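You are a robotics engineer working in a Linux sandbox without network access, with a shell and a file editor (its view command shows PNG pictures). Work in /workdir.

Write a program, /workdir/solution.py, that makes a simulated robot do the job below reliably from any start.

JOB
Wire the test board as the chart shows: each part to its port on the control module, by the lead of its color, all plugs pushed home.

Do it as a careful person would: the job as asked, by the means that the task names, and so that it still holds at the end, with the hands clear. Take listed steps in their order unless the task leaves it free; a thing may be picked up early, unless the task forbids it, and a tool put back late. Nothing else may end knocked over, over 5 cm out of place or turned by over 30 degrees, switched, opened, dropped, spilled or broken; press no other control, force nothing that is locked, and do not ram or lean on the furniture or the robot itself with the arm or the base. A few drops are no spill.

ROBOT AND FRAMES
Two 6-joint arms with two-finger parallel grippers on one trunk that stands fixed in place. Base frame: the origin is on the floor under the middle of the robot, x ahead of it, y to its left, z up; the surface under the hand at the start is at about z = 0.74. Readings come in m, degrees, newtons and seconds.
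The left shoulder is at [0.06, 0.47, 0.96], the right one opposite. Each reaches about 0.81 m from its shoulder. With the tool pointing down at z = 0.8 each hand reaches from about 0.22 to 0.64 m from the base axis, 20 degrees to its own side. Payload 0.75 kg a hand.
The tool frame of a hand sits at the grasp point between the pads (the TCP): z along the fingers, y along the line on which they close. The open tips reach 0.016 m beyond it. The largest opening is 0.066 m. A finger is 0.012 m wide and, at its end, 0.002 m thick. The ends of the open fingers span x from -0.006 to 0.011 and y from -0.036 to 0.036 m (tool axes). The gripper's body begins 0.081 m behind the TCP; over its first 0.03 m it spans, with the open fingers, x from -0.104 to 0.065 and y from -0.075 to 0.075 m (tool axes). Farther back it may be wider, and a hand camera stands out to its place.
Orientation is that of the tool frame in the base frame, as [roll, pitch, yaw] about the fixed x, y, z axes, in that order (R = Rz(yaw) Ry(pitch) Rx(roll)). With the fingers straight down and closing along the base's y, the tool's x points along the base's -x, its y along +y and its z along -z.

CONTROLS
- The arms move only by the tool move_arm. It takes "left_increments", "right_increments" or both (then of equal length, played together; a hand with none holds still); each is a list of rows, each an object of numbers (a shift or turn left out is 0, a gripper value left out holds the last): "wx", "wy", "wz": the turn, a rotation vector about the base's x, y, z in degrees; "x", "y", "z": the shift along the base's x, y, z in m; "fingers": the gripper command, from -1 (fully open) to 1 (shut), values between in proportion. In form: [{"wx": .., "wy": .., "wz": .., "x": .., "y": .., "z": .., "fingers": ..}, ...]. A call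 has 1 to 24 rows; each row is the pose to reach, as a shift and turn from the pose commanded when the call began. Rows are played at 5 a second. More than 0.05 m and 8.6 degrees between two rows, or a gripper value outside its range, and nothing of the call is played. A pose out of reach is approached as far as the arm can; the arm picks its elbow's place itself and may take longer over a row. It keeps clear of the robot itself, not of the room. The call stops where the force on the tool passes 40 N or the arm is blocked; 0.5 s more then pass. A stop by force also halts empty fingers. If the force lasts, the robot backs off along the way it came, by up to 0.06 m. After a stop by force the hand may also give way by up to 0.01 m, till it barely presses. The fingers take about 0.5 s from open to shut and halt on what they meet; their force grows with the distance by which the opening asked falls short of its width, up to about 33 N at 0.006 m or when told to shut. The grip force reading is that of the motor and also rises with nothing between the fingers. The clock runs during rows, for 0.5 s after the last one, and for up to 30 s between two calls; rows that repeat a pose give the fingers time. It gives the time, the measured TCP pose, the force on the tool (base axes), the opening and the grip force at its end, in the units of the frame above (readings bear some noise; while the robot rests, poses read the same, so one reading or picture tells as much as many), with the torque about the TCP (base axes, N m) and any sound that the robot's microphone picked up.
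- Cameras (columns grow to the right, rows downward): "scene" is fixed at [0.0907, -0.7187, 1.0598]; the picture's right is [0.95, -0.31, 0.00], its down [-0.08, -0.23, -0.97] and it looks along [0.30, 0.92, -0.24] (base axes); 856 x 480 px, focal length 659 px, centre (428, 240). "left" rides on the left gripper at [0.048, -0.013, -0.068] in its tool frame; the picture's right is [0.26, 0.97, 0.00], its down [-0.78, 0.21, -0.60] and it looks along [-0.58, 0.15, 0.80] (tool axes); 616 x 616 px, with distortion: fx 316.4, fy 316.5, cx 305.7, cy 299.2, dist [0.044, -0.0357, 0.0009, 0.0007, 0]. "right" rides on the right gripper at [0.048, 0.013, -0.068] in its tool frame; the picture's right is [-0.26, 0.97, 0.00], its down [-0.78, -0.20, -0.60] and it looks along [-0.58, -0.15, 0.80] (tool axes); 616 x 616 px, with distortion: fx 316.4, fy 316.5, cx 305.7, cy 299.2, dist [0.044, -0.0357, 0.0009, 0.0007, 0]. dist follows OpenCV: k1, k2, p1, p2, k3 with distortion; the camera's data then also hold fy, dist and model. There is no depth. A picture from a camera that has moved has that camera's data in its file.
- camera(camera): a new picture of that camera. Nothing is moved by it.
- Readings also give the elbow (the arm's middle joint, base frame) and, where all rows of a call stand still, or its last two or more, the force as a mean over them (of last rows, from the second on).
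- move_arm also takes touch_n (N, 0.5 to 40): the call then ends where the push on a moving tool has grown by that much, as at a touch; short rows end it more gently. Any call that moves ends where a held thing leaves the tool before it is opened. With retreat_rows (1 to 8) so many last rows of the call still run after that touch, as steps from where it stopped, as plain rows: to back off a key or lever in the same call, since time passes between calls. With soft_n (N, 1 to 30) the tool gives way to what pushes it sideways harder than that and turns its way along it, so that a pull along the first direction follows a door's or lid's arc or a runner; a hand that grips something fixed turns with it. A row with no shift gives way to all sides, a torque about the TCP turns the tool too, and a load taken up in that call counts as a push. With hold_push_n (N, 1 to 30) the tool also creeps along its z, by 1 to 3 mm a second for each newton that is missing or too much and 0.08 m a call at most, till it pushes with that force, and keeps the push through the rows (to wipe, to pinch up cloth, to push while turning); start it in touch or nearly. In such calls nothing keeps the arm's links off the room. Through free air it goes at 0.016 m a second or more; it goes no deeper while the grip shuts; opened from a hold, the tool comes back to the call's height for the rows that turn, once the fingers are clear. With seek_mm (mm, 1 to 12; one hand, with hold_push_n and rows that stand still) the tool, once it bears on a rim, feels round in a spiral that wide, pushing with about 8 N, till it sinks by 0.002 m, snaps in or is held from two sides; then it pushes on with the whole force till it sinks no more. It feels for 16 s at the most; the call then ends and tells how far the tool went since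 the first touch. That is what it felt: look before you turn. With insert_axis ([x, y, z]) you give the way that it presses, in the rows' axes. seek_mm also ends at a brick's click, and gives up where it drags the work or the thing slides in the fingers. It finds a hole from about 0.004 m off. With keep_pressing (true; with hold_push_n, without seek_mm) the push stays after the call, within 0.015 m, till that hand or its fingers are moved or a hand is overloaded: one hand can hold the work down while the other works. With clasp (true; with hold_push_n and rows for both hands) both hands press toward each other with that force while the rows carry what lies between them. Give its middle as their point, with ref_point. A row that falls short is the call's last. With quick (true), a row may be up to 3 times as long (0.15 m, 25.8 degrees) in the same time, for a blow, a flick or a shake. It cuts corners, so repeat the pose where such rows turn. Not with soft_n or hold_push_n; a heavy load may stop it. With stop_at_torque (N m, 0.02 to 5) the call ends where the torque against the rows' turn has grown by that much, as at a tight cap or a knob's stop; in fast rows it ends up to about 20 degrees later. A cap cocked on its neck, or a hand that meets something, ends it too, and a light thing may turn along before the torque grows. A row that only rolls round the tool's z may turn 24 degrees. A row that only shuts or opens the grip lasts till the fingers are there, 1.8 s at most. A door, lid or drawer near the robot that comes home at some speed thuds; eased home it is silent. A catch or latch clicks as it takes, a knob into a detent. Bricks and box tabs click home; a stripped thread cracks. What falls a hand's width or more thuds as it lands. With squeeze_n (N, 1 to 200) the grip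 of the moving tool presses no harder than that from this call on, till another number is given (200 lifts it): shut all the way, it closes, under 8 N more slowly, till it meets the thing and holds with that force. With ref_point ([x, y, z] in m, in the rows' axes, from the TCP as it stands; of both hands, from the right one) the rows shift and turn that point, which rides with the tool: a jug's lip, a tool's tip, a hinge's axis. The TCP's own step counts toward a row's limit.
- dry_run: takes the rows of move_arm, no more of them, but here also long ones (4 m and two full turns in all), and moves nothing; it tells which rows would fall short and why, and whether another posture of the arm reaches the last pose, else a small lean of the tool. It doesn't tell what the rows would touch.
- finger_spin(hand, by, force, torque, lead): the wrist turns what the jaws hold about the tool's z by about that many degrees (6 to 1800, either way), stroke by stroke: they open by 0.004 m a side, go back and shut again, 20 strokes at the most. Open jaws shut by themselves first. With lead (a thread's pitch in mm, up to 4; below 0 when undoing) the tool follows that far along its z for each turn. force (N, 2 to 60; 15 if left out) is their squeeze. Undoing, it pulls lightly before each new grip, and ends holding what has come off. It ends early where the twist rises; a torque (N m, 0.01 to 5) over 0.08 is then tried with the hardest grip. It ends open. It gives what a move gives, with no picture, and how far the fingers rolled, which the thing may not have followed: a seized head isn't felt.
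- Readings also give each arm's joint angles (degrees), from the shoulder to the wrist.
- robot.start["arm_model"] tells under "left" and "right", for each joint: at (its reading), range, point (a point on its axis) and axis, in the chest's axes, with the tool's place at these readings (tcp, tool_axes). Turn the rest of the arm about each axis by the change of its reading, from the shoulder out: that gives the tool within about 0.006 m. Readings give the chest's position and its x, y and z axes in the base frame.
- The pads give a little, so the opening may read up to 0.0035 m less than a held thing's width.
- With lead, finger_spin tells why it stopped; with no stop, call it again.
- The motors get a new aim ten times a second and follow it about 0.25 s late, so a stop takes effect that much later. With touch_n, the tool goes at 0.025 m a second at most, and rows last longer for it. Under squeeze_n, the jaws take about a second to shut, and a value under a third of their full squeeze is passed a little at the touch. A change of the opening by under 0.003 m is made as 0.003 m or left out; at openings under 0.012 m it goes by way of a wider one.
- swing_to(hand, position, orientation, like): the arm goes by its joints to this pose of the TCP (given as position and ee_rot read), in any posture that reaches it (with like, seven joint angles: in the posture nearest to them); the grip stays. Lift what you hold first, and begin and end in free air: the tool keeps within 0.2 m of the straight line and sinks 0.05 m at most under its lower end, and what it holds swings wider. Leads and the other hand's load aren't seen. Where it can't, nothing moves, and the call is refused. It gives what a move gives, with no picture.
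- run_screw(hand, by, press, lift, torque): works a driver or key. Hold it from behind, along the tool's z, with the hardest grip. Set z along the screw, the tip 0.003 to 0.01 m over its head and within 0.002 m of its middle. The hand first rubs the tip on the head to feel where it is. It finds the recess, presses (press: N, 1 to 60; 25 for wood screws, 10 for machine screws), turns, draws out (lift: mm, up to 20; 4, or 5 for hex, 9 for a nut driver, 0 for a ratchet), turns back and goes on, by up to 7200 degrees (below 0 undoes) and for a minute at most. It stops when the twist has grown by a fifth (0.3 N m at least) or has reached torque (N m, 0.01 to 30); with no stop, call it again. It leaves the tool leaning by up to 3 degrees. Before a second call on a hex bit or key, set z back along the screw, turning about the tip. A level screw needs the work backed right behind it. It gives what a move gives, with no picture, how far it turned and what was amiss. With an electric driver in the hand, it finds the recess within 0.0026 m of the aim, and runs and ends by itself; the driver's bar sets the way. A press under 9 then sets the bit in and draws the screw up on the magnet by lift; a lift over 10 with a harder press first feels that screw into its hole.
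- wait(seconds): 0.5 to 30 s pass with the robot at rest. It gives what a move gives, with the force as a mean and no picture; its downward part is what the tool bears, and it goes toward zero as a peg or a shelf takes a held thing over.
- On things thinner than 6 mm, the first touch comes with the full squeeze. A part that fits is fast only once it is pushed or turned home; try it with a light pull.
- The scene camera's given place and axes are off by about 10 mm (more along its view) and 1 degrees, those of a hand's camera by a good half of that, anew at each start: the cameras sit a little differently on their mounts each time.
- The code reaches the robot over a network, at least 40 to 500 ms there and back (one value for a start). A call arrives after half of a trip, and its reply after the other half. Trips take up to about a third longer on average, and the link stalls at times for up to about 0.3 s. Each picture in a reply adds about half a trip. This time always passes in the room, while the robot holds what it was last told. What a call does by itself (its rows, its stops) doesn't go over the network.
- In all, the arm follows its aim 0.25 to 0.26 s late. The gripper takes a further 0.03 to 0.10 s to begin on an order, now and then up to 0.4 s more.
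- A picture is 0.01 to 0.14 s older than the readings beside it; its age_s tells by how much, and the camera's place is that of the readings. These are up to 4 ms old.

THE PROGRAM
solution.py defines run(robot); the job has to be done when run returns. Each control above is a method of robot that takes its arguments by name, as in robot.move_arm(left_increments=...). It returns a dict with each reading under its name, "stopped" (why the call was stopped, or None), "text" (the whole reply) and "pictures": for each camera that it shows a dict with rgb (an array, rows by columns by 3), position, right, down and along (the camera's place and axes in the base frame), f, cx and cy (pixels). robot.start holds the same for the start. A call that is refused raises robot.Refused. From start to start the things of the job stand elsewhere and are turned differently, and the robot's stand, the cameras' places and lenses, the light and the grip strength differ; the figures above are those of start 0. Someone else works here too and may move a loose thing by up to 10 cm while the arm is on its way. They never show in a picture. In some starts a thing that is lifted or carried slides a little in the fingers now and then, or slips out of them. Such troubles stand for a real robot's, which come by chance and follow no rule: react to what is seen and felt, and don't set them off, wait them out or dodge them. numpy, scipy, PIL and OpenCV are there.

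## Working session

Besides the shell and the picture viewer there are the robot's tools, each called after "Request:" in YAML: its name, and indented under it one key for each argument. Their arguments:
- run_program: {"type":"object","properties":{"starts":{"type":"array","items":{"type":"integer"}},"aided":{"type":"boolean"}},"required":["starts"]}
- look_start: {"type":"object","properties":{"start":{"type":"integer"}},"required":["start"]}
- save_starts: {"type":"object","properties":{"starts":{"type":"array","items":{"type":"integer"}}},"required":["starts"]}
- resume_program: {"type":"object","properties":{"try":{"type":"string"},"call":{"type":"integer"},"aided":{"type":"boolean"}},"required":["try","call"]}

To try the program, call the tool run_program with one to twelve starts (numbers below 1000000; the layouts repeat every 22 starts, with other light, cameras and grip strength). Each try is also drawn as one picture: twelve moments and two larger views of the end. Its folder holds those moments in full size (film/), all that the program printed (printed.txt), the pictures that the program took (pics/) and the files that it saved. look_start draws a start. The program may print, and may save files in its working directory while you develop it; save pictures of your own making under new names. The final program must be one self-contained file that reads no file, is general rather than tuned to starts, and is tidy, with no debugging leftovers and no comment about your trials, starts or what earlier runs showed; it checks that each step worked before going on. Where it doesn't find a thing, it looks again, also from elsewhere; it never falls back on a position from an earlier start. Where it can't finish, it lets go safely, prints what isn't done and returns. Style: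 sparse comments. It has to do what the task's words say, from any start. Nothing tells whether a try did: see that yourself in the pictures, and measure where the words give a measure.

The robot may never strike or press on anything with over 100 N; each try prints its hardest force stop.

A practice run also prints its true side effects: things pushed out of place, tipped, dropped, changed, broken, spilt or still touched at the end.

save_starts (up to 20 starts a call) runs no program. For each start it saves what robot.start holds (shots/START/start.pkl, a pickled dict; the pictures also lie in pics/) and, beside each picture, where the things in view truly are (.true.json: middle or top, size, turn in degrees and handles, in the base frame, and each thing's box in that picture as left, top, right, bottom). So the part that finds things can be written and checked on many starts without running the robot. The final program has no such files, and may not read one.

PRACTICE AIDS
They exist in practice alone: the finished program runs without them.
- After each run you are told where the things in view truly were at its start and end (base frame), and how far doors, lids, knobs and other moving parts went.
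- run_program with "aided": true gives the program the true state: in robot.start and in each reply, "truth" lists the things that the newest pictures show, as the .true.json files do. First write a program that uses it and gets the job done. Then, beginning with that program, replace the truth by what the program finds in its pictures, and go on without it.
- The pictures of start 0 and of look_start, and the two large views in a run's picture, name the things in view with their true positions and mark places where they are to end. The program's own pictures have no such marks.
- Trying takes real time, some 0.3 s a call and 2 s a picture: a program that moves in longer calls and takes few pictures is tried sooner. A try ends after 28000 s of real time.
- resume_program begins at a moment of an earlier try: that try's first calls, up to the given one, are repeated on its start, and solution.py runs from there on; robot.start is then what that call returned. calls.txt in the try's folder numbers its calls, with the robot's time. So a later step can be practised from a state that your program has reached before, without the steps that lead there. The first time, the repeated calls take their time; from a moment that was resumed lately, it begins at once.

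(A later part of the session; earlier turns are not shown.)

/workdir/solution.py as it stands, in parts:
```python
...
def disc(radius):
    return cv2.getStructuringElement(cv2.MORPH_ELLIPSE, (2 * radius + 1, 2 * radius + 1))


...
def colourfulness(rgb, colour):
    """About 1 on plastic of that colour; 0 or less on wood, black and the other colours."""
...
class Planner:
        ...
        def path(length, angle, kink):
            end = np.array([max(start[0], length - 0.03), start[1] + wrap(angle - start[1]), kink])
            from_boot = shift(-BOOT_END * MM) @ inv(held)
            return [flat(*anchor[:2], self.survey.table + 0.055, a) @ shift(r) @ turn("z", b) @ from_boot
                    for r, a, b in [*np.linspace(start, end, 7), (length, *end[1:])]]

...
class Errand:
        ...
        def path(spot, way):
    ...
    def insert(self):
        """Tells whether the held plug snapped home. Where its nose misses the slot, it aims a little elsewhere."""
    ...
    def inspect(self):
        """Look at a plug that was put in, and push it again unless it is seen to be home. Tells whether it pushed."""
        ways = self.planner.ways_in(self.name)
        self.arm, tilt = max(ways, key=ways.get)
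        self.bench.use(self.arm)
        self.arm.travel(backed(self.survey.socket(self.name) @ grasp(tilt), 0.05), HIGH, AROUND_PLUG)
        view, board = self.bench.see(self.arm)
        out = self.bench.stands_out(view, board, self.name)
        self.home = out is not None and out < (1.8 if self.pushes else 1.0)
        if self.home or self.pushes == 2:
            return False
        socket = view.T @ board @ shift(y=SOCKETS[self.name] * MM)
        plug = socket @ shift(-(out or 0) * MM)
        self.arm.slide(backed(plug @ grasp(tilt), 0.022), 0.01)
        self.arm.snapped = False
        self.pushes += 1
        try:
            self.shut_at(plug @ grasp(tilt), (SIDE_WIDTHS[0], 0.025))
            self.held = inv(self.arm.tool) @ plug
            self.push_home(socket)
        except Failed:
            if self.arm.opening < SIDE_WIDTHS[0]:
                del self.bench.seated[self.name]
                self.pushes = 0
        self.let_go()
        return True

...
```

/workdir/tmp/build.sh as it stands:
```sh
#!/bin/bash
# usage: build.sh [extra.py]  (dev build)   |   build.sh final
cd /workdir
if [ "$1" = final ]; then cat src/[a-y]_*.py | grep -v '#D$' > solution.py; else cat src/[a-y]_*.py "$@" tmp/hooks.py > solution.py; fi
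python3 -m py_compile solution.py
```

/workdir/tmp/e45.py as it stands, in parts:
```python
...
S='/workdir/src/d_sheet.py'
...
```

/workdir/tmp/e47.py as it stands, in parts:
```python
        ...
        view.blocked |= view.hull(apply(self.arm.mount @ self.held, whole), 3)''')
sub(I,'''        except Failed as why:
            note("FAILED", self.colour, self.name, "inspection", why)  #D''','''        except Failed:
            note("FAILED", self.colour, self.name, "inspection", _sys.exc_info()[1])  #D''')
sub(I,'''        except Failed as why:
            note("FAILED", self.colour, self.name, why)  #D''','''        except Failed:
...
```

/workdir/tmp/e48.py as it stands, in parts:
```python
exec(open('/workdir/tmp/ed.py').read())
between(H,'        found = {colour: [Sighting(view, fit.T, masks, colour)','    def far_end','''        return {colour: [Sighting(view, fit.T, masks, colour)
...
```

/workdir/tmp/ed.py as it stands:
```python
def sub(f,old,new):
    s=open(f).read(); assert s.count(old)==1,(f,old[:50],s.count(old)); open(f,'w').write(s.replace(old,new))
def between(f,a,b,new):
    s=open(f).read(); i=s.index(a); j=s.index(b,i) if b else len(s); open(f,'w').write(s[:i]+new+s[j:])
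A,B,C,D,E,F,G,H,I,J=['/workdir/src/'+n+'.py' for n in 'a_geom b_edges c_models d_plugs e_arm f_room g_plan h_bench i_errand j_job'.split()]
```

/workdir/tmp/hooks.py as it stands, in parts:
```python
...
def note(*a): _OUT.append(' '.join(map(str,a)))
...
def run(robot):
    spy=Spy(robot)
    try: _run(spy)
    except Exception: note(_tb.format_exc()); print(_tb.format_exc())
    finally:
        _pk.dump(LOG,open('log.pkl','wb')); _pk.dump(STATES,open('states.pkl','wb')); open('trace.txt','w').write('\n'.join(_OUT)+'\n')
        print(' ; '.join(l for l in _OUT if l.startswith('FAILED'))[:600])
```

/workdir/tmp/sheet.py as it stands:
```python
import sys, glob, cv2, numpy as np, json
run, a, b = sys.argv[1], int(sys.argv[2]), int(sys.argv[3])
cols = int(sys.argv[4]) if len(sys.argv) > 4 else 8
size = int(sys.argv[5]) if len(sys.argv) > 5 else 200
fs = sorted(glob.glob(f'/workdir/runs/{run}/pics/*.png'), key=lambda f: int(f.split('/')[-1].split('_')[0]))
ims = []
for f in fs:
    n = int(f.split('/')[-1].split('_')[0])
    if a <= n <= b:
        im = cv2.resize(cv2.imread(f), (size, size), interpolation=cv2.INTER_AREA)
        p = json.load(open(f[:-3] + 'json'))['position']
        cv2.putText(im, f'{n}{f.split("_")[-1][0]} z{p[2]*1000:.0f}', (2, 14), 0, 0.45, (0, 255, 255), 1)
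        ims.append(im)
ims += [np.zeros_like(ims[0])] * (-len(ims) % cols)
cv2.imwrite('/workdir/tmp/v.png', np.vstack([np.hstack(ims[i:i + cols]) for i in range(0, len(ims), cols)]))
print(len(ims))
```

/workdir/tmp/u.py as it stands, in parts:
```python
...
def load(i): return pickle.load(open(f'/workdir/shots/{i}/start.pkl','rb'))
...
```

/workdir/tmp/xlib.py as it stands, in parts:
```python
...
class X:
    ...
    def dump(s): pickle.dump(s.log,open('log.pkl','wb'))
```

View /workdir/tmp/v.png

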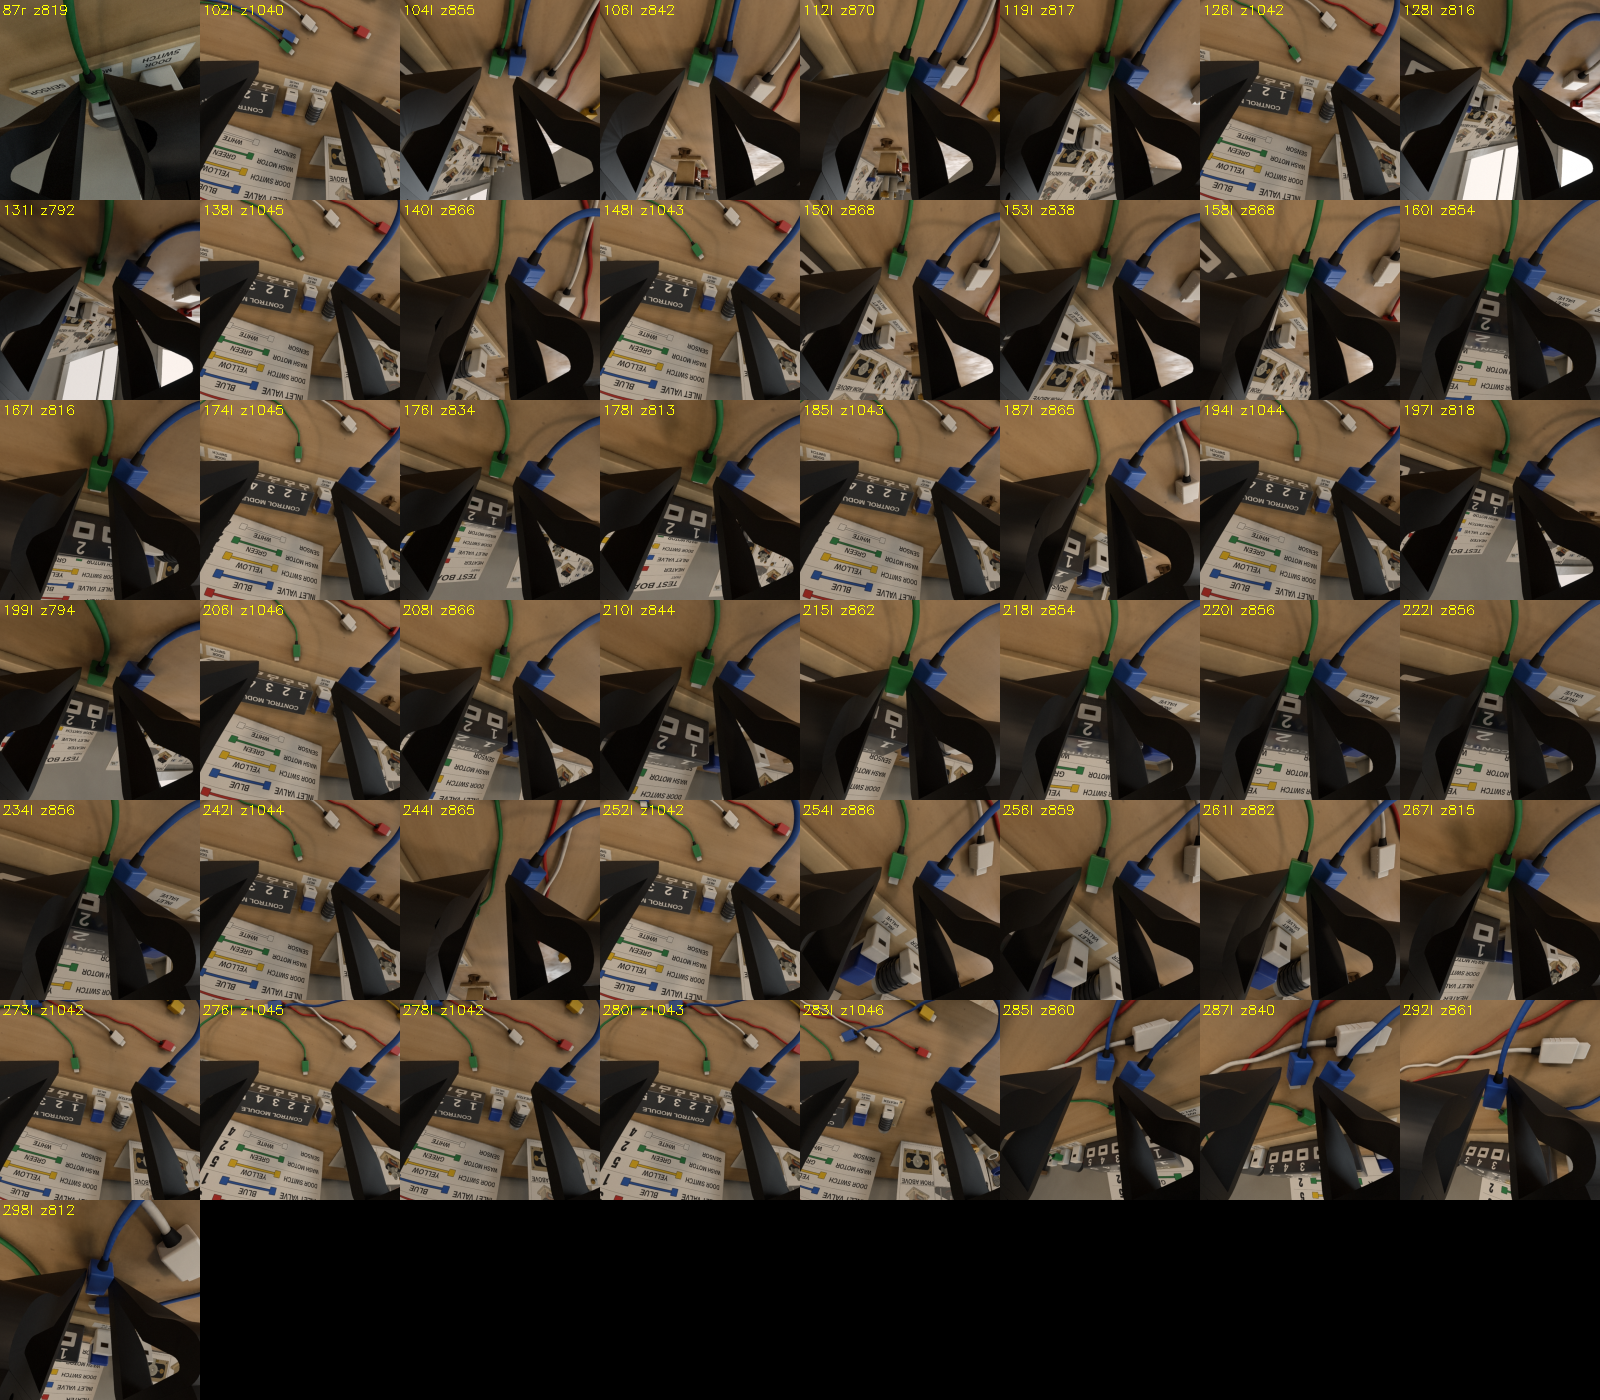

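```bash
cd /workdir; python3 - <<'EOF'
import cv2, numpy as np
ims=[cv2.imread(f'runs/033_start126/pics/{n}_left.png')[40:400,200:560] for n in (104,106,112,126,234,287,292,298)]
ims=[np.uint8(255*(cv2.resize(i,None,fx=1.1,fy=1.1)/255)**0.65) for i in ims]
cv2.imwrite('tmp/v.png',np.vstack([np.hstack(ims[:4]),np.hstack(ims[4:])]))
im=cv2.imread('runs/033_start126/film/05_291s.png'); print(im.shape)
EOF
```

```text
(400, 640, 3)
```

View /workdir/tmp/v.png

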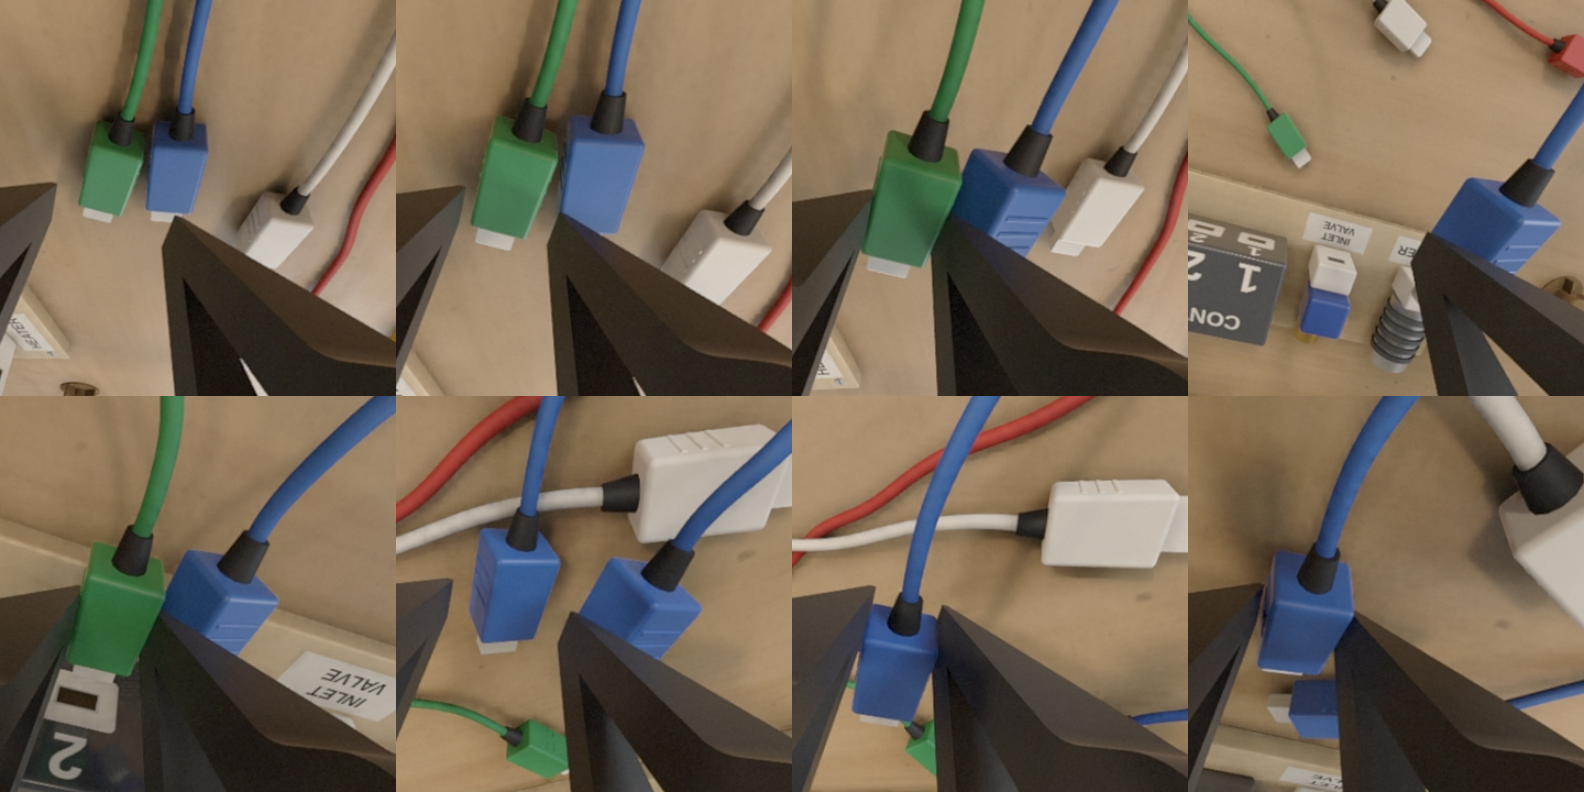

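```bash
cd /workdir && ls runs | sed 's/_start.*//' | uniq -c | tr '\n' ';'; cat > tmp/stuck.py <<'EOF'
import sys, glob, json, cv2, numpy as np, pickle
sys.path.insert(0,'/workdir')
import solution as S
out=[]
for d in sorted(glob.glob('/workdir/runs/0[123]*_start*')):
    if int(d.split('/')[-1][:3])<int(sys.argv[1]): continue
    for f in sorted(glob.glob(d+'/pics/*.json')):
        if 'true' in f or 'scene' in f or '/000_' in f: continue
        j=json.load(open(f))
        if j['position'][2]<0.99: continue
        im=cv2.imread(f[:-4]+'png',cv2.IMREAD_REDUCED_COLOR_2)
        if im is None: continue
        rgb=np.float32(im[...,::-1])
        best=(0,None)
        for c in ('red','green','blue','yellow'):
            m=np.uint8(S.colourfulness(rgb,c)>0.5)
            m[170:]=0
            a=int(cv2.erode(m,S.disc(9)).sum())
            if a>best[0]: best=(a,c)
        if best[0]>20: out.append((f[:-5],)+best)
pickle.dump(out,open('/workdir/tmp/stuck.pkl','wb'))
import collections
print(collections.Counter((o[0].split('/')[3],o[2]) for o in out))
EOF
time python3 tmp/stuck.py 16
```

```text
      1 003;      1 004;      1 005;      2 006;      2 007;      4 008;      1 009;      2 010;      1 011;      1 012;      1 013;      1 014;      3 015;      6 016;     10 017;      1 018;      1 019;     12 020;      8 021;     12 022;      1 023;      3 024;      1 025;     12 026;     12 028;     12 029;     12 030;     12 031;     12 032;     12 033;Counter({('033_start126', 'blue'): 14, ('026_start81', 'yellow'): 4, ('016_start18', 'yellow'): 2, ('021_start3', 'yellow'): 2, ('029_start14', 'yellow'): 2, ('017_start10', 'yellow'): 1, ('017_start21', 'red'): 1, ('017_start3', 'yellow'): 1, ('017_start4', 'yellow'): 1, ('020_start40', 'yellow'): 1, ('021_start12', 'green'):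 1, ('021_start12', 'red'): 1, ('021_start17', 'red'): 1, ('021_start4', 'red'): 1, ('021_start9', 'yellow'): 1, ('026_start81', 'green'): 1, ('026_start84', 'yellow'): 1, ('029_start2', 'yellow'): 1, ('029_start3', 'yellow'): 1, ('029_start7', 'yellow'): 1, ('030_start19', 'yellow'): 1, ('030_start4', 'yellow'): 1, ('030_start7', 'yellow'): 1, ('031_start114', 'green'): 1, ('032_start0', 'blue'): 1, ('032_start1', 'blue'): 1, ('032_start16', 'blue'): 1, ('032_start17', 'blue'): 1, ('032_start18', 'blue'): 1, ('032_start2', 'blue'): 1, ('032_start4', 'blue'): 1, ('032_start5', 'blue'): 1, ('032_start7', 'blue'): 1})
real	2m14.984s
user	1m48.814s
sys	0m15.444s
```

```bash
cd /workdir && python3 - <<'EOF'
import pickle, cv2, numpy as np
out=pickle.load(open('tmp/stuck.pkl','rb'))
out=[o for o in out if '033_start126' not in o[0] and '/032_' not in o[0]]
ims=[]
for f,a,c in out[:32]:
    im=cv2.resize(cv2.imread(f+'.png'),(170,170),interpolation=cv2.INTER_AREA)
    cv2.putText(im,f.split('/')[3].replace('start','')+' '+c[0],(2,14),0,0.45,(0,255,255),1); ims.append(im)
ims+=[np.zeros_like(ims[0])]*(-len(ims)%8)
cv2.imwrite('tmp/v.png',np.vstack([np.hstack(ims[i:i+8]) for i in range(0,len(ims),8)]))
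EOF
grep -h "  place" runs/0{26,28,31}_start*/trace.txt | head -5; grep -h "  place" runs/0{26,28,31}_start*/trace.txt | wc -l
```

```text
  place (0.0, 10, (None, 0.03, 0)) (0.0, 10)
  place (1.5, 35, (None, 0.0245, 0)) (6.75, 40)
  place (49.75, 15, (11.5, 0.0245, 4)) (253.25, 20)
  place (0.0, 20, (None, 0.03, 0)) (0.0, 20)
  place (0.0, 20, (None, 0.0245, 0)) (0.75, 20)
599
```

View /workdir/tmp/v.png

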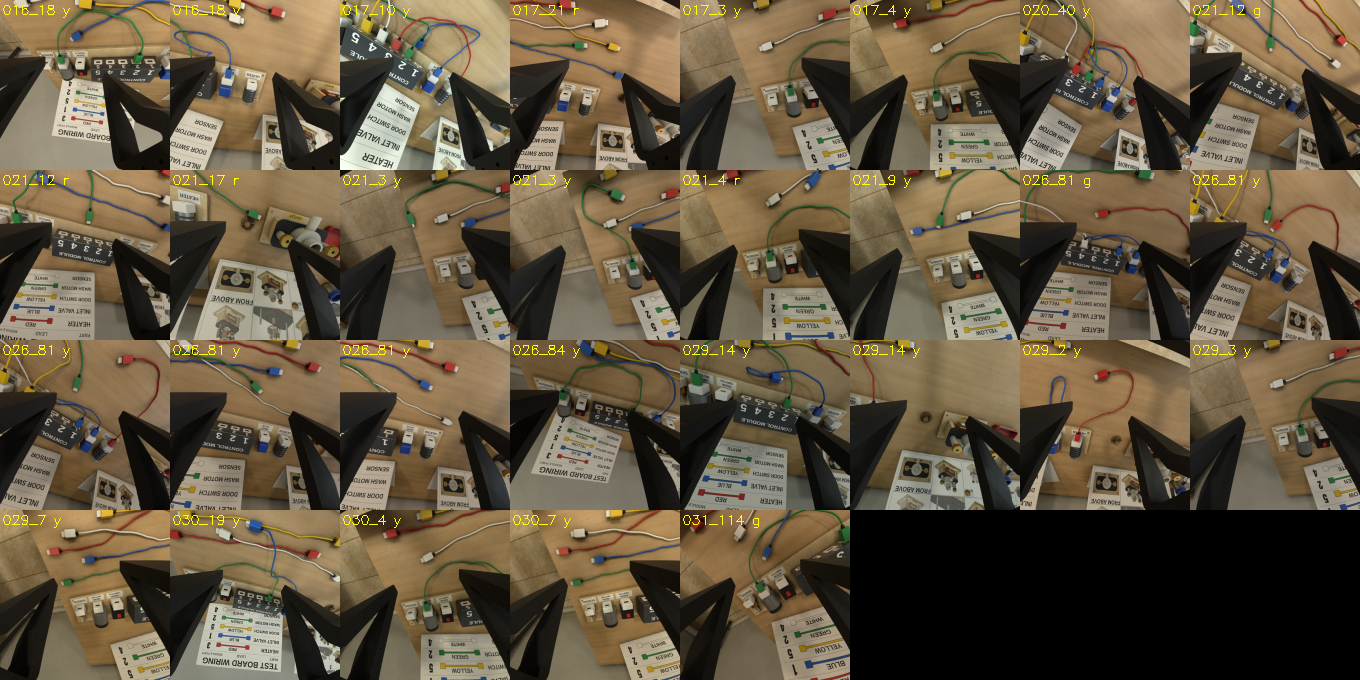

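```bash
cd /workdir && cat > tmp/e49.py <<'EOF'
exec(open('/workdir/tmp/ed.py').read())
sub(I,'''        except Failed:
            note("FAILED", self.colour, self.name, _sys.exc_info()[1])  #D
''','''        except Failed as why:
            note("FAILED", self.colour, self.name, why)  #D
            print(f"Another go is needed at {self.colour} to {self.name}: {why}.")
''')
EOF
python3 tmp/e49.py && sed -i "s/^        print(' ; '.join(l for l in _OUT if l.startswith('FAILED'))\[:600\])$//" tmp/hooks.py && tail -5 tmp/hooks.py && tmp/build.sh && cat tmp/sum.py
```

```text
    try: _run(spy)
    except Exception: note(_tb.format_exc()); print(_tb.format_exc())
    finally:
        _pk.dump(LOG,open('log.pkl','wb')); _pk.dump(STATES,open('states.pkl','wb')); open('trace.txt','w').write('\n'.join(_OUT)+'\n')

import sys,re,glob
for d in sys.argv[1:]:
  for f in sorted(glob.glob(f'/workdir/runs/{d}*/trace.txt')):
    out=[]; n=0
    for l in open(f):
        s=l.strip(); m=re.match(r'\[call (\d+)',s)
        if m: n=m[1]
        if s.startswith('take'):
            p=s.split(')')[1].split(); out.append(f'{n}:{s.split()[1][0]}{p[0][0]}{p[1]}')
        elif s.startswith('tug'): out.append('TUG')
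        elif s.startswith('retilt'): out.append('RT%s>%s'%tuple(s.split()[1:3]))
        elif s.startswith('spot'): out.append('sp')
        elif s.startswith('roll '): out.append('ROLL')
        elif s.startswith('draped') and int(s.split()[1])>200: out.append('DRAPED')
        elif s.startswith('FAILED'): out.append('FAIL(%s)'%' '.join(s.split()[-3:]))
        elif s.startswith('SEATED'): out.append('|')
        elif s.startswith('DOUBTED') and s!='DOUBTED []': out.append(s)
        elif m and ('pop' in s or 'thud' in s or 'stopped' in s or 'left the' in s): out.append('<%s %s>'%(n,re.sub(r'\[call \d+\] ','',s)[:40]))
        elif 'Traceback' in s: out.append('CRASH')
    print(f.split('/')[-2],' '.join(out))
```

Request:
run_program:
  starts: [134,135,136,137,138,139,140,141,142,143,146,147]
  aided: false

```text
start 134: the program ran to its end; ended at 688 s after 393 calls; force stops 0; side effects: none; picture: runs/034_start134/film.png
truly, at the start (base frame, m): yellow lead middle [0.248, 0.015, 0.743]; yellow plug middle [0.232, 0.22, 0.748], turned 5.0 degrees; yellow plug middle [0.267, -0.19, 0.748], turned -172.0 degrees; red lead middle [0.296, 0.124, 0.743]; red plug middle [0.346, 0.324, 0.748], turned -10.0 degrees; red plug middle [0.272, -0.079, 0.748], turned -176.0 degrees; white lead middle [0.321, 0.119, 0.745]; white plug middle [0.28, 0.321, 0.748], turned 10.0 degrees; white plug middle [0.338, -0.085, 0.748], turned 177.0 degrees; blue lead middle [0.362, -0.017, 0.743]; blue plug middle [0.396, 0.186, 0.748], turned -10.0 degrees; blue plug middle [0.324, -0.219, 0.748], turned 168.0 degrees; green lead middle [0.427, 0.076, 0.743]; green plug middle [0.412, 0.282, 0.748], turned 4.0 degrees; green plug middle [0.441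, -0.129, 0.748], turned -176.0 degrees; scaled impeller middle [0.495, 0.45, 0.752], turned -70.0 degrees
truly, at the end (base frame, m): yellow lead middle [0.382, -0.049, 0.76]; yellow plug middle [0.491, -0.01, 0.78], turned -90.0 degrees; yellow plug middle [0.491, -0.075, 0.78], turned -90.0 degrees; red lead middle [0.394, 0.185, 0.766]; red plug middle [0.491, 0.295, 0.78], turned -89.0 degrees; red plug middle [0.491, 0.07, 0.78], turned -90.0 degrees; white lead middle [0.398, -0.09, 0.76]; white plug middle [0.491, 0.03, 0.78], turned -90.0 degrees; white plug middle [0.491, -0.205, 0.78], turned -90.0 degrees; blue lead middle [0.382, 0.187, 0.76]; blue plug middle [0.491, 0.216, 0.78], turned -91.0 degrees; blue plug middle [0.491, 0.15, 0.78], turned -90.0 degrees; green lead middle [0.402, -0.013, 0.758]; green plug middle [0.491, 0.11, 0.78], turned -90.0 degrees; green plug middle [0.491, -0.14, 0.78], turned -89.0 degrees; thumb nut middle [0.51, 0.541, 0.864], turned -90.0 degrees
Another go is needed at green to wash motor: the plug slipped out.
All ten plugs are home.

start 135: the program ran to its end; ended at 779 s after 391 calls; force stops 0; side effects: none; picture: runs/034_start135/film.png
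truly, at the start (base frame, m): yellow lead middle [0.243, -0.018, 0.743]; yellow plug middle [0.246, 0.188, 0.748], turned -1.0 degrees; yellow plug middle [0.24, -0.224, 0.748], turned 179.0 degrees; red lead middle [0.287, 0.132, 0.743]; red plug middle [0.269, 0.337, 0.748], turned 5.0 degrees; red plug middle [0.304, -0.073, 0.748], turned -175.0 degrees; white lead middle [0.322, -0.032, 0.743]; white plug middle [0.306, 0.173, 0.748], turned 5.0 degrees; white plug middle [0.338, -0.237, 0.748], turned -175.0 degrees; blue lead middle [0.356, 0.042, 0.743]; blue plug middle [0.343, 0.247, 0.748], turned 3.0 degrees; blue plug middle [0.37, -0.164, 0.748], turned -176.0 degrees; green lead middle [0.375, -0.021, 0.743]; green plug middle [0.358, 0.184, 0.748], turned 4.0 degrees; green plug middle [0.392, -0.226, 0.748], turned -175.0 degrees; scaled impeller middle [0.495, 0.4, 0.752], turned -70.0 degrees
truly, at the end (base frame, m): yellow lead middle [0.382, -0.1, 0.761]; yellow plug middle [0.491, -0.06, 0.78], turned -90.0 degrees; yellow plug middle [0.491, -0.125, 0.78], turned -89.0 degrees; red lead middle [0.394, 0.135, 0.766]; red plug middle [0.491, 0.245, 0.78], turned -89.0 degrees; red plug middle [0.491, 0.02, 0.78], turned -90.0 degrees; white lead middle [0.398, -0.14, 0.759]; white plug middle [0.491, -0.02, 0.779], turned -90.0 degrees; white plug middle [0.491, -0.255, 0.78], turned -91.0 degrees; blue lead middle [0.382, 0.133, 0.76]; blue plug middle [0.491, 0.165, 0.78], turned -92.0 degrees; blue plug middle [0.491, 0.1, 0.78], turned -89.0 degrees; green lead middle [0.402, -0.068, 0.759]; green plug middle [0.491, 0.06, 0.78], turned -90.0 degrees; green plug middle [0.491, -0.19, 0.78], turned -90.0 degrees; thumb nut middle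 [0.51, 0.491, 0.864], turned -90.0 degrees
All ten plugs are home.

start 136: the program ran to its end; ended at 764 s after 411 calls; force stops 0; side effects: none; picture: runs/034_start136/film.png
truly, at the start (base frame, m): yellow lead middle [0.237, 0.12, 0.743]; yellow plug middle [0.227, 0.325, 0.748], turned 4.0 degrees; yellow plug middle [0.235, -0.087, 0.748], turned 177.0 degrees; red lead middle [0.26, 0.019, 0.743]; red plug middle [0.267, 0.225, 0.748], turned -1.0 degrees; red plug middle [0.251, -0.186, 0.748], turned 178.0 degrees; white lead middle [0.301, 0.097, 0.743]; white plug middle [0.266, 0.3, 0.748], turned 13.0 degrees; white plug middle [0.334, -0.107, 0.748], turned -170.0 degrees; blue lead middle [0.346, -0.006, 0.743]; blue plug middle [0.346, 0.2, 0.748], turned 0.0 degrees; blue plug middle [0.346, -0.212, 0.748], turned 180.0 degrees; green lead middle [0.423, -0.023, 0.743]; green plug middle [0.411, 0.183, 0.748], turned 3.0 degrees; green plug middle [0.434, -0.228, 0.748], turned -177.0 degrees; thumb nut middle [0.51, 0.541, 0.864], turned -90.0 degrees
truly, at the end (base frame, m): yellow lead middle [0.382, -0.05, 0.761]; yellow plug middle [0.491, -0.01, 0.78], turned -90.0 degrees; yellow plug middle [0.491, -0.075, 0.78], turned -89.0 degrees; red lead middle [0.394, 0.185, 0.766]; red plug middle [0.491, 0.295, 0.78], turned -89.0 degrees; red plug middle [0.491, 0.07, 0.78], turned -90.0 degrees; white lead middle [0.398, -0.09, 0.759]; white plug middle [0.491, 0.03, 0.78], turned -90.0 degrees; white plug middle [0.491, -0.205, 0.78], turned -90.0 degrees; blue lead middle [0.382, 0.189, 0.76]; blue plug middle [0.491, 0.215, 0.78], turned -90.0 degrees; blue plug middle [0.491, 0.15, 0.78], turned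 -89.0 degrees; green lead middle [0.402, -0.017, 0.759]; green plug middle [0.491, 0.11, 0.78], turned -90.0 degrees; green plug middle [0.491, -0.14, 0.78], turned -91.0 degrees; thumb nut middle [0.51, 0.541, 0.864], turned -90.0 degrees
All ten plugs are home.

start 137: the program ran to its end; ended at 728 s after 376 calls; force stops 0; side effects: none; picture: runs/034_start137/film.png
truly, at the start (base frame, m): yellow lead middle [0.217, 0.1, 0.743]; yellow plug middle [0.223, 0.306, 0.748], turned -2.0 degrees; yellow plug middle [0.212, -0.106, 0.748], turned 178.0 degrees; red lead middle [0.368, 0.285, 0.743]; red plug middle [0.396, 0.489, 0.748], turned -7.0 degrees; red plug middle [0.349, 0.08, 0.748], turned 174.0 degrees; white lead middle [0.295, 0.137, 0.743]; white plug middle [0.313, 0.342, 0.748], turned -5.0 degrees; white plug middle [0.277, -0.068, 0.748], turned 175.0 degrees; blue lead middle [0.403, 0.089, 0.743]; blue plug middle [0.384, 0.293, 0.748], turned 2.0 degrees; blue plug middle [0.424, -0.116, 0.748], turned -174.0 degrees; green lead middle [0.391, 0.086, 0.744]; green plug middle [0.429, 0.285, 0.748], turned 0.0 degrees; green plug middle [0.349, -0.113, 0.748], turned 176.0 degrees; thumb nut middle [0.51, 0.641, 0.864], turned -90.0 degrees
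truly, at the end (base frame, m): yellow lead middle [0.382, 0.051, 0.761]; yellow plug middle [0.491, 0.09, 0.78], turned -90.0 degrees; yellow plug middle [0.491, 0.025, 0.78], turned -89.0 degrees; red lead middle [0.398, 0.272, 0.759]; red plug middle [0.491, 0.395, 0.78], turned -89.0 degrees; red plug middle [0.491, 0.17, 0.78], turned -90.0 degrees; white lead middle [0.398, 0.01, 0.759]; white plug middle [0.491, 0.13, 0.78], turned -90.0 degrees; white plug middle [0.491, -0.105, 0.78], turned -91.0 degrees; blue lead middle [0.4, 0.251, 0.764]; blue plug middle [0.491, 0.315, 0.78], turned -90.0 degrees; blue plug middle [0.491, 0.25, 0.78], turned -90.0 degrees; green lead middle [0.403, 0.085, 0.758]; green plug middle [0.491, 0.21, 0.78], turned -91.0 degrees; green plug middle [0.491, -0.04, 0.78], turned -92.0 degrees; thumb nut middle [0.51, 0.641, 0.864], turned -90.0 degrees
All ten plugs are home.

start 138: the program ran to its end; ended at 708 s after 386 calls; force stops 0; side effects: none; picture: runs/034_start138/film.png
truly, at the start (base frame, m): yellow lead middle [0.286, 0.003, 0.743]; yellow plug middle [0.27, 0.209, 0.748], turned 4.0 degrees; yellow plug middle [0.302, -0.202, 0.748], turned -176.0 degrees; red lead middle [0.382, 0.154, 0.743]; red plug middle [0.412, 0.358, 0.748], turned -8.0 degrees; red plug middle [0.353, -0.049, 0.748], turned 172.0 degrees; white lead middle [0.386, 0.03, 0.743]; white plug middle [0.408, 0.236, 0.748], turned -8.0 degrees; white plug middle [0.373, -0.175, 0.748], turned 177.0 degrees; blue lead middle [0.427, 0.06, 0.743]; blue plug middle [0.427, 0.266, 0.748], turned 0.0 degrees; blue plug middle [0.427, -0.146, 0.748], turned -180.0 degrees; green lead middle [0.474, 0.019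, 0.743]; green plug middle [0.472, 0.225, 0.748], turned 0.0 degrees; green plug middle [0.475, -0.186, 0.748], turned -180.0 degrees; thumb nut middle [0.56, 0.541, 0.864], turned -90.0 degrees
truly, at the end (base frame, m): yellow lead middle [0.432, -0.051, 0.761]; yellow plug middle [0.541, -0.01, 0.78], turned -87.0 degrees; yellow plug middle [0.541, -0.075, 0.78], turned -90.0 degrees; red lead middle [0.446, 0.186, 0.759]; red plug middle [0.541, 0.295, 0.78], turned -90.0 degrees; red plug middle [0.54, 0.07, 0.779], turned -91.0 degrees; white lead middle [0.448, -0.09, 0.759]; white plug middle [0.541, 0.03, 0.78], turned -90.0 degrees; white plug middle [0.541, -0.205, 0.78], turned -91.0 degrees; blue lead middle [0.432, 0.175, 0.76]; blue plug middle [0.541, 0.215, 0.78], turned -90.0 degrees; blue plug middle [0.541, 0.15, 0.78], turned -88.0 degrees; green lead middle [0.452, -0.017, 0.758]; green plug middle [0.541, 0.11, 0.78], turned -89.0 degrees; green plug middle [0.541, -0.139, 0.78], turned -92.0 degrees; thumb nut middle [0.56, 0.541, 0.864], turned -90.0 degrees
All ten plugs are home.

start 139: the program ran to its end; ended at 721 s after 381 calls; force stops 0; side effects: none; picture: runs/034_start139/film.png
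truly, at the start (base frame, m): yellow lead middle [0.34, 0.228, 0.743]; yellow plug middle [0.37, 0.431, 0.748], turned -7.0 degrees; yellow plug middle [0.305, 0.025, 0.748], turned 172.0 degrees; red lead middle [0.339, 0.067, 0.744]; red plug middle [0.292, 0.267, 0.748], turned 12.0 degrees; red plug middle [0.353, -0.134, 0.748], turned 171.0 degrees; white lead middle [0.371, 0.124, 0.745]; white plug middle [0.376, 0.322, 0.748], turned 14.0 degrees; white plug middle [0.323, -0.075, 0.748], turned 169.0 degrees; blue lead middle [0.415, 0.166, 0.743]; blue plug middle [0.43, 0.372, 0.748], turned -4.0 degrees; blue plug middle [0.4, -0.039, 0.748], turned 176.0 degrees; green lead middle [0.46, 0.077, 0.743]; green plug middle [0.466, 0.283, 0.748], turned -2.0 degrees; green plug middle [0.454, -0.128, 0.748], turned 178.0 degrees
truly, at the end (base frame, m): yellow lead middle [0.431, 0.053, 0.76]; yellow plug middle [0.541, 0.09, 0.78], turned -90.0 degrees; yellow plug middle [0.54, 0.025, 0.78], turned -90.0 degrees; red lead middle [0.444, 0.285, 0.765]; red plug middle [0.541, 0.395, 0.78], turned -90.0 degrees; red plug middle [0.541, 0.17, 0.78], turned -90.0 degrees; white lead middle [0.448, 0.01, 0.76]; white plug middle [0.541, 0.13, 0.78], turned -90.0 degrees; white plug middle [0.541, -0.105, 0.78], turned -90.0 degrees; blue lead middle [0.432, 0.28, 0.759]; blue plug middle [0.54, 0.315, 0.78], turned -91.0 degrees; blue plug middle [0.541, 0.25, 0.78], turned -88.0 degrees; green lead middle [0.452, 0.083, 0.759]; green plug middle [0.541, 0.21, 0.78], turned -90.0 degrees; green plug middle [0.54, -0.039, 0.78], turned -92.0 degrees; thumb nut middle [0.56, 0.641, 0.864], turned -90.0 degrees
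All ten plugs are home.

start 140: the program ran to its end; ended at 985 s after 429 calls; force stops 0; side effects: none; picture: runs/034_start140/film.png
truly, at the start (base frame, m): yellow lead middle [0.277, 0.068, 0.743]; yellow plug middle [0.262, 0.274, 0.748], turned 4.0 degrees; yellow plug middle [0.292, -0.137, 0.748], turned -176.0 degrees; red lead middle [0.404, 0.159, 0.743]; red plug middle [0.412, 0.364, 0.748], turned -2.0 degrees; red plug middle [0.396, -0.047, 0.748], turned 178.0 degrees; white lead middle [0.361, 0.021, 0.743]; white plug middle [0.37, 0.226, 0.748], turned -2.0 degrees; white plug middle [0.352, -0.185, 0.748], turned 178.0 degrees; blue lead middle [0.492, 0.1, 0.743]; blue plug middle [0.494, 0.306, 0.748], turned 0.0 degrees; blue plug middle [0.491, -0.106, 0.748], turned 180.0 degrees; green lead middle [0.462, -0.001, 0.743]; green plug middle [0.458, 0.205, 0.748], turned 1.0 degrees; green plug middle [0.467, -0.207, 0.748], turned -179.0 degrees; scaled impeller middle [0.545, 0.45, 0.752], turned -70.0 degrees
truly, at the end (base frame, m): yellow lead middle [0.432, -0.053, 0.761]; yellow plug middle [0.54, -0.011, 0.78], turned -87.0 degrees; yellow plug middle [0.541, -0.075, 0.78], turned -88.0 degrees; red lead middle [0.446, 0.185, 0.76]; red plug middle [0.541, 0.295, 0.78], turned -89.0 degrees; red plug middle [0.541, 0.07, 0.78], turned -91.0 degrees; white lead middle [0.449, -0.095, 0.76]; white plug middle [0.541, 0.031, 0.78], turned -92.0 degrees; white plug middle [0.541, -0.205, 0.78], turned -91.0 degrees; blue lead middle [0.468, 0.144, 0.763]; blue plug middle [0.541, 0.215, 0.78], turned -89.0 degrees; blue plug middle [0.541, 0.15, 0.78], turned -90.0 degrees; green lead middle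 [0.452, -0.018, 0.757]; green plug middle [0.541, 0.11, 0.78], turned -89.0 degrees; thumb nut middle [0.56, 0.541, 0.864], turned -90.0 degrees; pump housing middle [0.546, 0.595, 0.851], turned -90.0 degrees
Another go is needed at white to port 4: the fingers did not close on the right thing.
All ten plugs are home.

start 141: the program ran to its end; ended at 701 s after 365 calls; force stops 0; side effects: none; picture: runs/034_start141/film.png
truly, at the start (base frame, m): yellow lead middle [0.248, 0.178, 0.744]; yellow plug middle [0.245, 0.384, 0.748], turned 0.0 degrees; yellow plug middle [0.245, -0.028, 0.748], turned 177.0 degrees; red lead middle [0.251, 0.103, 0.743]; red plug middle [0.283, 0.307, 0.748], turned -9.0 degrees; red plug middle [0.221, -0.101, 0.748], turned 174.0 degrees; white lead middle [0.357, 0.215, 0.743]; white plug middle [0.359, 0.421, 0.748], turned -1.0 degrees; white plug middle [0.354, 0.009, 0.748], turned 179.0 degrees; blue lead middle [0.374, 0.066, 0.743]; blue plug middle [0.388, 0.272, 0.748], turned -4.0 degrees; blue plug middle [0.361, -0.139, 0.748], turned 176.0 degrees; green lead middle [0.426, 0.177, 0.743]; green plug middle [0.436, 0.383, 0.748], turned -3.0 degrees; green plug middle [0.416, -0.029, 0.748], turned 177.0 degrees; scaled impeller middle [0.495, 0.55, 0.752], turned -70.0 degrees
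truly, at the end (base frame, m): yellow lead middle [0.392, 0.085, 0.76]; yellow plug middle [0.491, 0.09, 0.78], turned -90.0 degrees; yellow plug middle [0.491, 0.025, 0.78], turned -90.0 degrees; red lead middle [0.415, 0.25, 0.77]; red plug middle [0.491, 0.395, 0.78], turned -88.0 degrees; red plug middle [0.491, 0.17, 0.78], turned -90.0 degrees; white lead middle [0.398, 0.011, 0.759]; white plug middle [0.491, 0.13, 0.78], turned -90.0 degrees; white plug middle [0.491, -0.105, 0.78], turned -90.0 degrees; blue lead middle [0.397, 0.247, 0.761]; blue plug middle [0.491, 0.315, 0.78], turned -89.0 degrees; blue plug middle [0.491, 0.25, 0.78], turned -89.0 degrees; green lead middle [0.402, 0.089, 0.76]; green plug middle [0.491, 0.21, 0.78], turned -90.0 degrees; green plug middle [0.491, -0.039, 0.78], turned -91.0 degrees; scaled impeller middle [0.495, 0.55, 0.752], turned -70.0 degrees
All ten plugs are home.

start 142: the program ran to its end; ended at 796 s after 379 calls; force stops 0; side effects: none; picture: runs/034_start142/film.png
truly, at the start (base frame, m): yellow lead middle [0.289, 0.076, 0.744]; yellow plug middle [0.248, 0.275, 0.748], turned 17.0 degrees; yellow plug middle [0.354, -0.116, 0.748], turned -151.0 degrees; red lead middle [0.259, -0.036, 0.743]; red plug middle [0.267, 0.17, 0.748], turned -5.0 degrees; red plug middle [0.251, -0.241, 0.748], turned 178.0 degrees; white lead middle [0.321, -0.015, 0.743]; white plug middle [0.306, 0.189, 0.748], turned 11.0 degrees; white plug middle [0.319, -0.22, 0.748], turned -177.0 degrees; blue lead middle [0.353, 0.051, 0.743]; blue plug middle [0.308, 0.252, 0.748], turned 18.0 degrees; blue plug middle [0.394, -0.151, 0.748], turned -168.0 degrees; green lead middle [0.42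, -0.061, 0.743]; green plug middle [0.411, 0.145, 0.748], turned 2.0 degrees; green plug middle [0.429, -0.267, 0.748], turned -178.0 degrees; scaled impeller middle [0.495, 0.4, 0.752], turned -70.0 degrees
truly, at the end (base frame, m): yellow lead middle [0.382, -0.099, 0.76]; yellow plug middle [0.491, -0.06, 0.78], turned -90.0 degrees; yellow plug middle [0.491, -0.125, 0.78], turned -90.0 degrees; red lead middle [0.394, 0.136, 0.763]; red plug middle [0.491, 0.245, 0.78], turned -90.0 degrees; red plug middle [0.491, 0.02, 0.78], turned -90.0 degrees; white lead middle [0.398, -0.14, 0.759]; white plug middle [0.49, -0.02, 0.78], turned -90.0 degrees; white plug middle [0.491, -0.254, 0.78], turned -91.0 degrees; blue lead middle [0.393, 0.104, 0.76]; blue plug middle [0.491, 0.165, 0.78], turned -90.0 degrees; blue plug middle [0.491, 0.1, 0.78], turned -89.0 degrees; green lead middle [0.405, -0.055, 0.76]; green plug middle [0.491, 0.06, 0.78], turned -90.0 degrees; green plug middle [0.491, -0.19, 0.78], turned -91.0 degrees; thumb nut middle [0.51, 0.491, 0.864], turned -90.0 degrees
All ten plugs are home.

start 143: the program ran to its end; ended at 774 s after 399 calls; force stops 0; side effects: none; picture: runs/034_start143/film.png
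truly, at the start (base frame, m): yellow lead middle [0.248, 0.047, 0.743]; yellow plug middle [0.234, 0.252, 0.748], turned 4.0 degrees; yellow plug middle [0.261, -0.159, 0.748], turned -176.0 degrees; red lead middle [0.305, 0.201, 0.743]; red plug middle [0.316, 0.407, 0.748], turned -3.0 degrees; red plug middle [0.294, -0.005, 0.748], turned 177.0 degrees; white lead middle [0.326, 0.059, 0.743]; white plug middle [0.339, 0.264, 0.748], turned -4.0 degrees; white plug middle [0.312, -0.147, 0.748], turned 176.0 degrees; blue lead middle [0.381, 0.165, 0.743]; blue plug middle [0.379, 0.371, 0.748], turned 1.0 degrees; blue plug middle [0.383, -0.041, 0.748], turned -179.0 degrees; green lead middle [0.427, 0.184, 0.743]; green plug middle [0.42, 0.39, 0.748], turned 2.0 degrees; green plug middle [0.435, -0.022, 0.748], turned -178.0 degrees; thumb nut middle [0.51, 0.591, 0.864], turned -90.0 degrees
truly, at the end (base frame, m): yellow lead middle [0.382, 0.001, 0.76]; yellow plug middle [0.491, 0.04, 0.779], turned -90.0 degrees; yellow plug middle [0.491, -0.025, 0.78], turned -90.0 degrees; red lead middle [0.395, 0.235, 0.764]; red plug middle [0.491, 0.345, 0.78], turned -89.0 degrees; red plug middle [0.491, 0.12, 0.78], turned -90.0 degrees; white lead middle [0.398, -0.04, 0.76]; white plug middle [0.491, 0.08, 0.78], turned -89.0 degrees; white plug middle [0.491, -0.155, 0.78], turned -90.0 degrees; blue lead middle [0.393, 0.205, 0.759]; blue plug middle [0.491, 0.265, 0.78], turned -91.0 degrees; blue plug middle [0.491, 0.2, 0.78], turned -89.0 degrees; green lead middle [0.405, 0.045, 0.761]; green plug middle [0.491, 0.16, 0.78], turned -90.0 degrees; green plug middle [0.491, -0.09, 0.78], turned -91.0 degrees; thumb nut middle [0.51, 0.591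, 0.864], turned -90.0 degrees
All ten plugs are home.

start 146: the program ran to its end; ended at 711 s after 357 calls; force stops 0; side effects: none; picture: runs/034_start146/film.png
truly, at the start (base frame, m): yellow lead middle [0.388, 0.261, 0.743]; yellow plug middle [0.358, 0.465, 0.748], turned 7.0 degrees; yellow plug middle [0.412, 0.056, 0.748], turned -175.0 degrees; red lead middle [0.405, 0.286, 0.745]; red plug middle [0.422, 0.484, 0.748], turned 14.0 degrees; red plug middle [0.32, 0.102, 0.748], turned 154.0 degrees; white lead middle [0.364, 0.188, 0.743]; white plug middle [0.312, 0.386, 0.748], turned 20.0 degrees; white plug middle [0.371, -0.016, 0.748], turned 173.0 degrees; blue lead middle [0.377, 0.121, 0.746]; blue plug middle [0.362, 0.325, 0.748], turned 2.0 degrees; blue plug middle [0.409, -0.083, 0.748], turned -170.0 degrees; green lead middle [0.45, 0.099, 0.743]; green plug middle [0.442, 0.305, 0.748], turned 2.0 degrees; green plug middle [0.458, -0.107, 0.748], turned -178.0 degrees
truly, at the end (base frame, m): yellow lead middle [0.432, 0.073, 0.759]; yellow plug middle [0.541, 0.09, 0.78], turned -91.0 degrees; yellow plug middle [0.54, 0.026, 0.78], turned -92.0 degrees; red lead middle [0.454, 0.268, 0.757]; red plug middle [0.541, 0.395, 0.78], turned -89.0 degrees; red plug middle [0.541, 0.17, 0.78], turned -89.0 degrees; white lead middle [0.475, 0.046, 0.768]; white plug middle [0.541, 0.13, 0.78], turned -90.0 degrees; white plug middle [0.541, -0.105, 0.78], turned -92.0 degrees; blue lead middle [0.431, 0.277, 0.761]; blue plug middle [0.541, 0.314, 0.78], turned -88.0 degrees; blue plug middle [0.541, 0.25, 0.78], turned -89.0 degrees; green lead middle [0.453, 0.083, 0.757]; green plug middle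 [0.541, 0.21, 0.78], turned -89.0 degrees; green plug middle [0.541, -0.04, 0.78], turned -91.0 degrees; thumb nut middle [0.56, 0.641, 0.864], turned -90.0 degrees
All ten plugs are home.

start 147: the program ran to its end; ended at 727 s after 390 calls; force stops 0; side effects: none; picture: runs/034_start147/film.png
truly, at the start (base frame, m): yellow lead middle [0.305, 0.001, 0.743]; yellow plug middle [0.292, 0.206, 0.748], turned 6.0 degrees; yellow plug middle [0.338, -0.199, 0.748], turned -158.0 degrees; red lead middle [0.329, 0.081, 0.743]; red plug middle [0.322, 0.287, 0.748], turned 2.0 degrees; red plug middle [0.342, -0.124, 0.748], turned -174.0 degrees; white lead middle [0.433, 0.14, 0.744]; white plug middle [0.48, 0.34, 0.748], turned -11.0 degrees; white plug middle [0.369, -0.056, 0.748], turned 158.0 degrees; blue lead middle [0.394, -0.018, 0.743]; blue plug middle [0.36, 0.186, 0.748], turned 9.0 degrees; blue plug middle [0.427, -0.221, 0.748], turned -171.0 degrees; green lead middle [0.456, 0.009, 0.744]; green plug middle [0.424, 0.212, 0.748], turned 8.0 degrees; green plug middle [0.477, -0.196, 0.748], turned -177.0 degrees
truly, at the end (base frame, m): yellow lead middle [0.432, -0.051, 0.761]; yellow plug middle [0.541, -0.011, 0.78], turned -87.0 degrees; yellow plug middle [0.541, -0.075, 0.78], turned -90.0 degrees; red lead middle [0.444, 0.185, 0.765]; red plug middle [0.541, 0.295, 0.78], turned -90.0 degrees; red plug middle [0.541, 0.07, 0.779], turned -90.0 degrees; white lead middle [0.452, -0.101, 0.76]; white plug middle [0.541, 0.03, 0.779], turned -90.0 degrees; white plug middle [0.54, -0.205, 0.78], turned -89.0 degrees; blue lead middle [0.436, 0.169, 0.76]; blue plug middle [0.541, 0.215, 0.78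], turned -90.0 degrees; blue plug middle [0.541, 0.15, 0.78], turned -89.0 degrees; green lead middle [0.453, -0.017, 0.759]; green plug middle [0.541, 0.11, 0.78], turned -90.0 degrees; green plug middle [0.541, -0.14, 0.78], turned -91.0 degrees; thumb nut middle [0.56, 0.541, 0.864], turned -90.0 degrees
All ten plugs are home.
```

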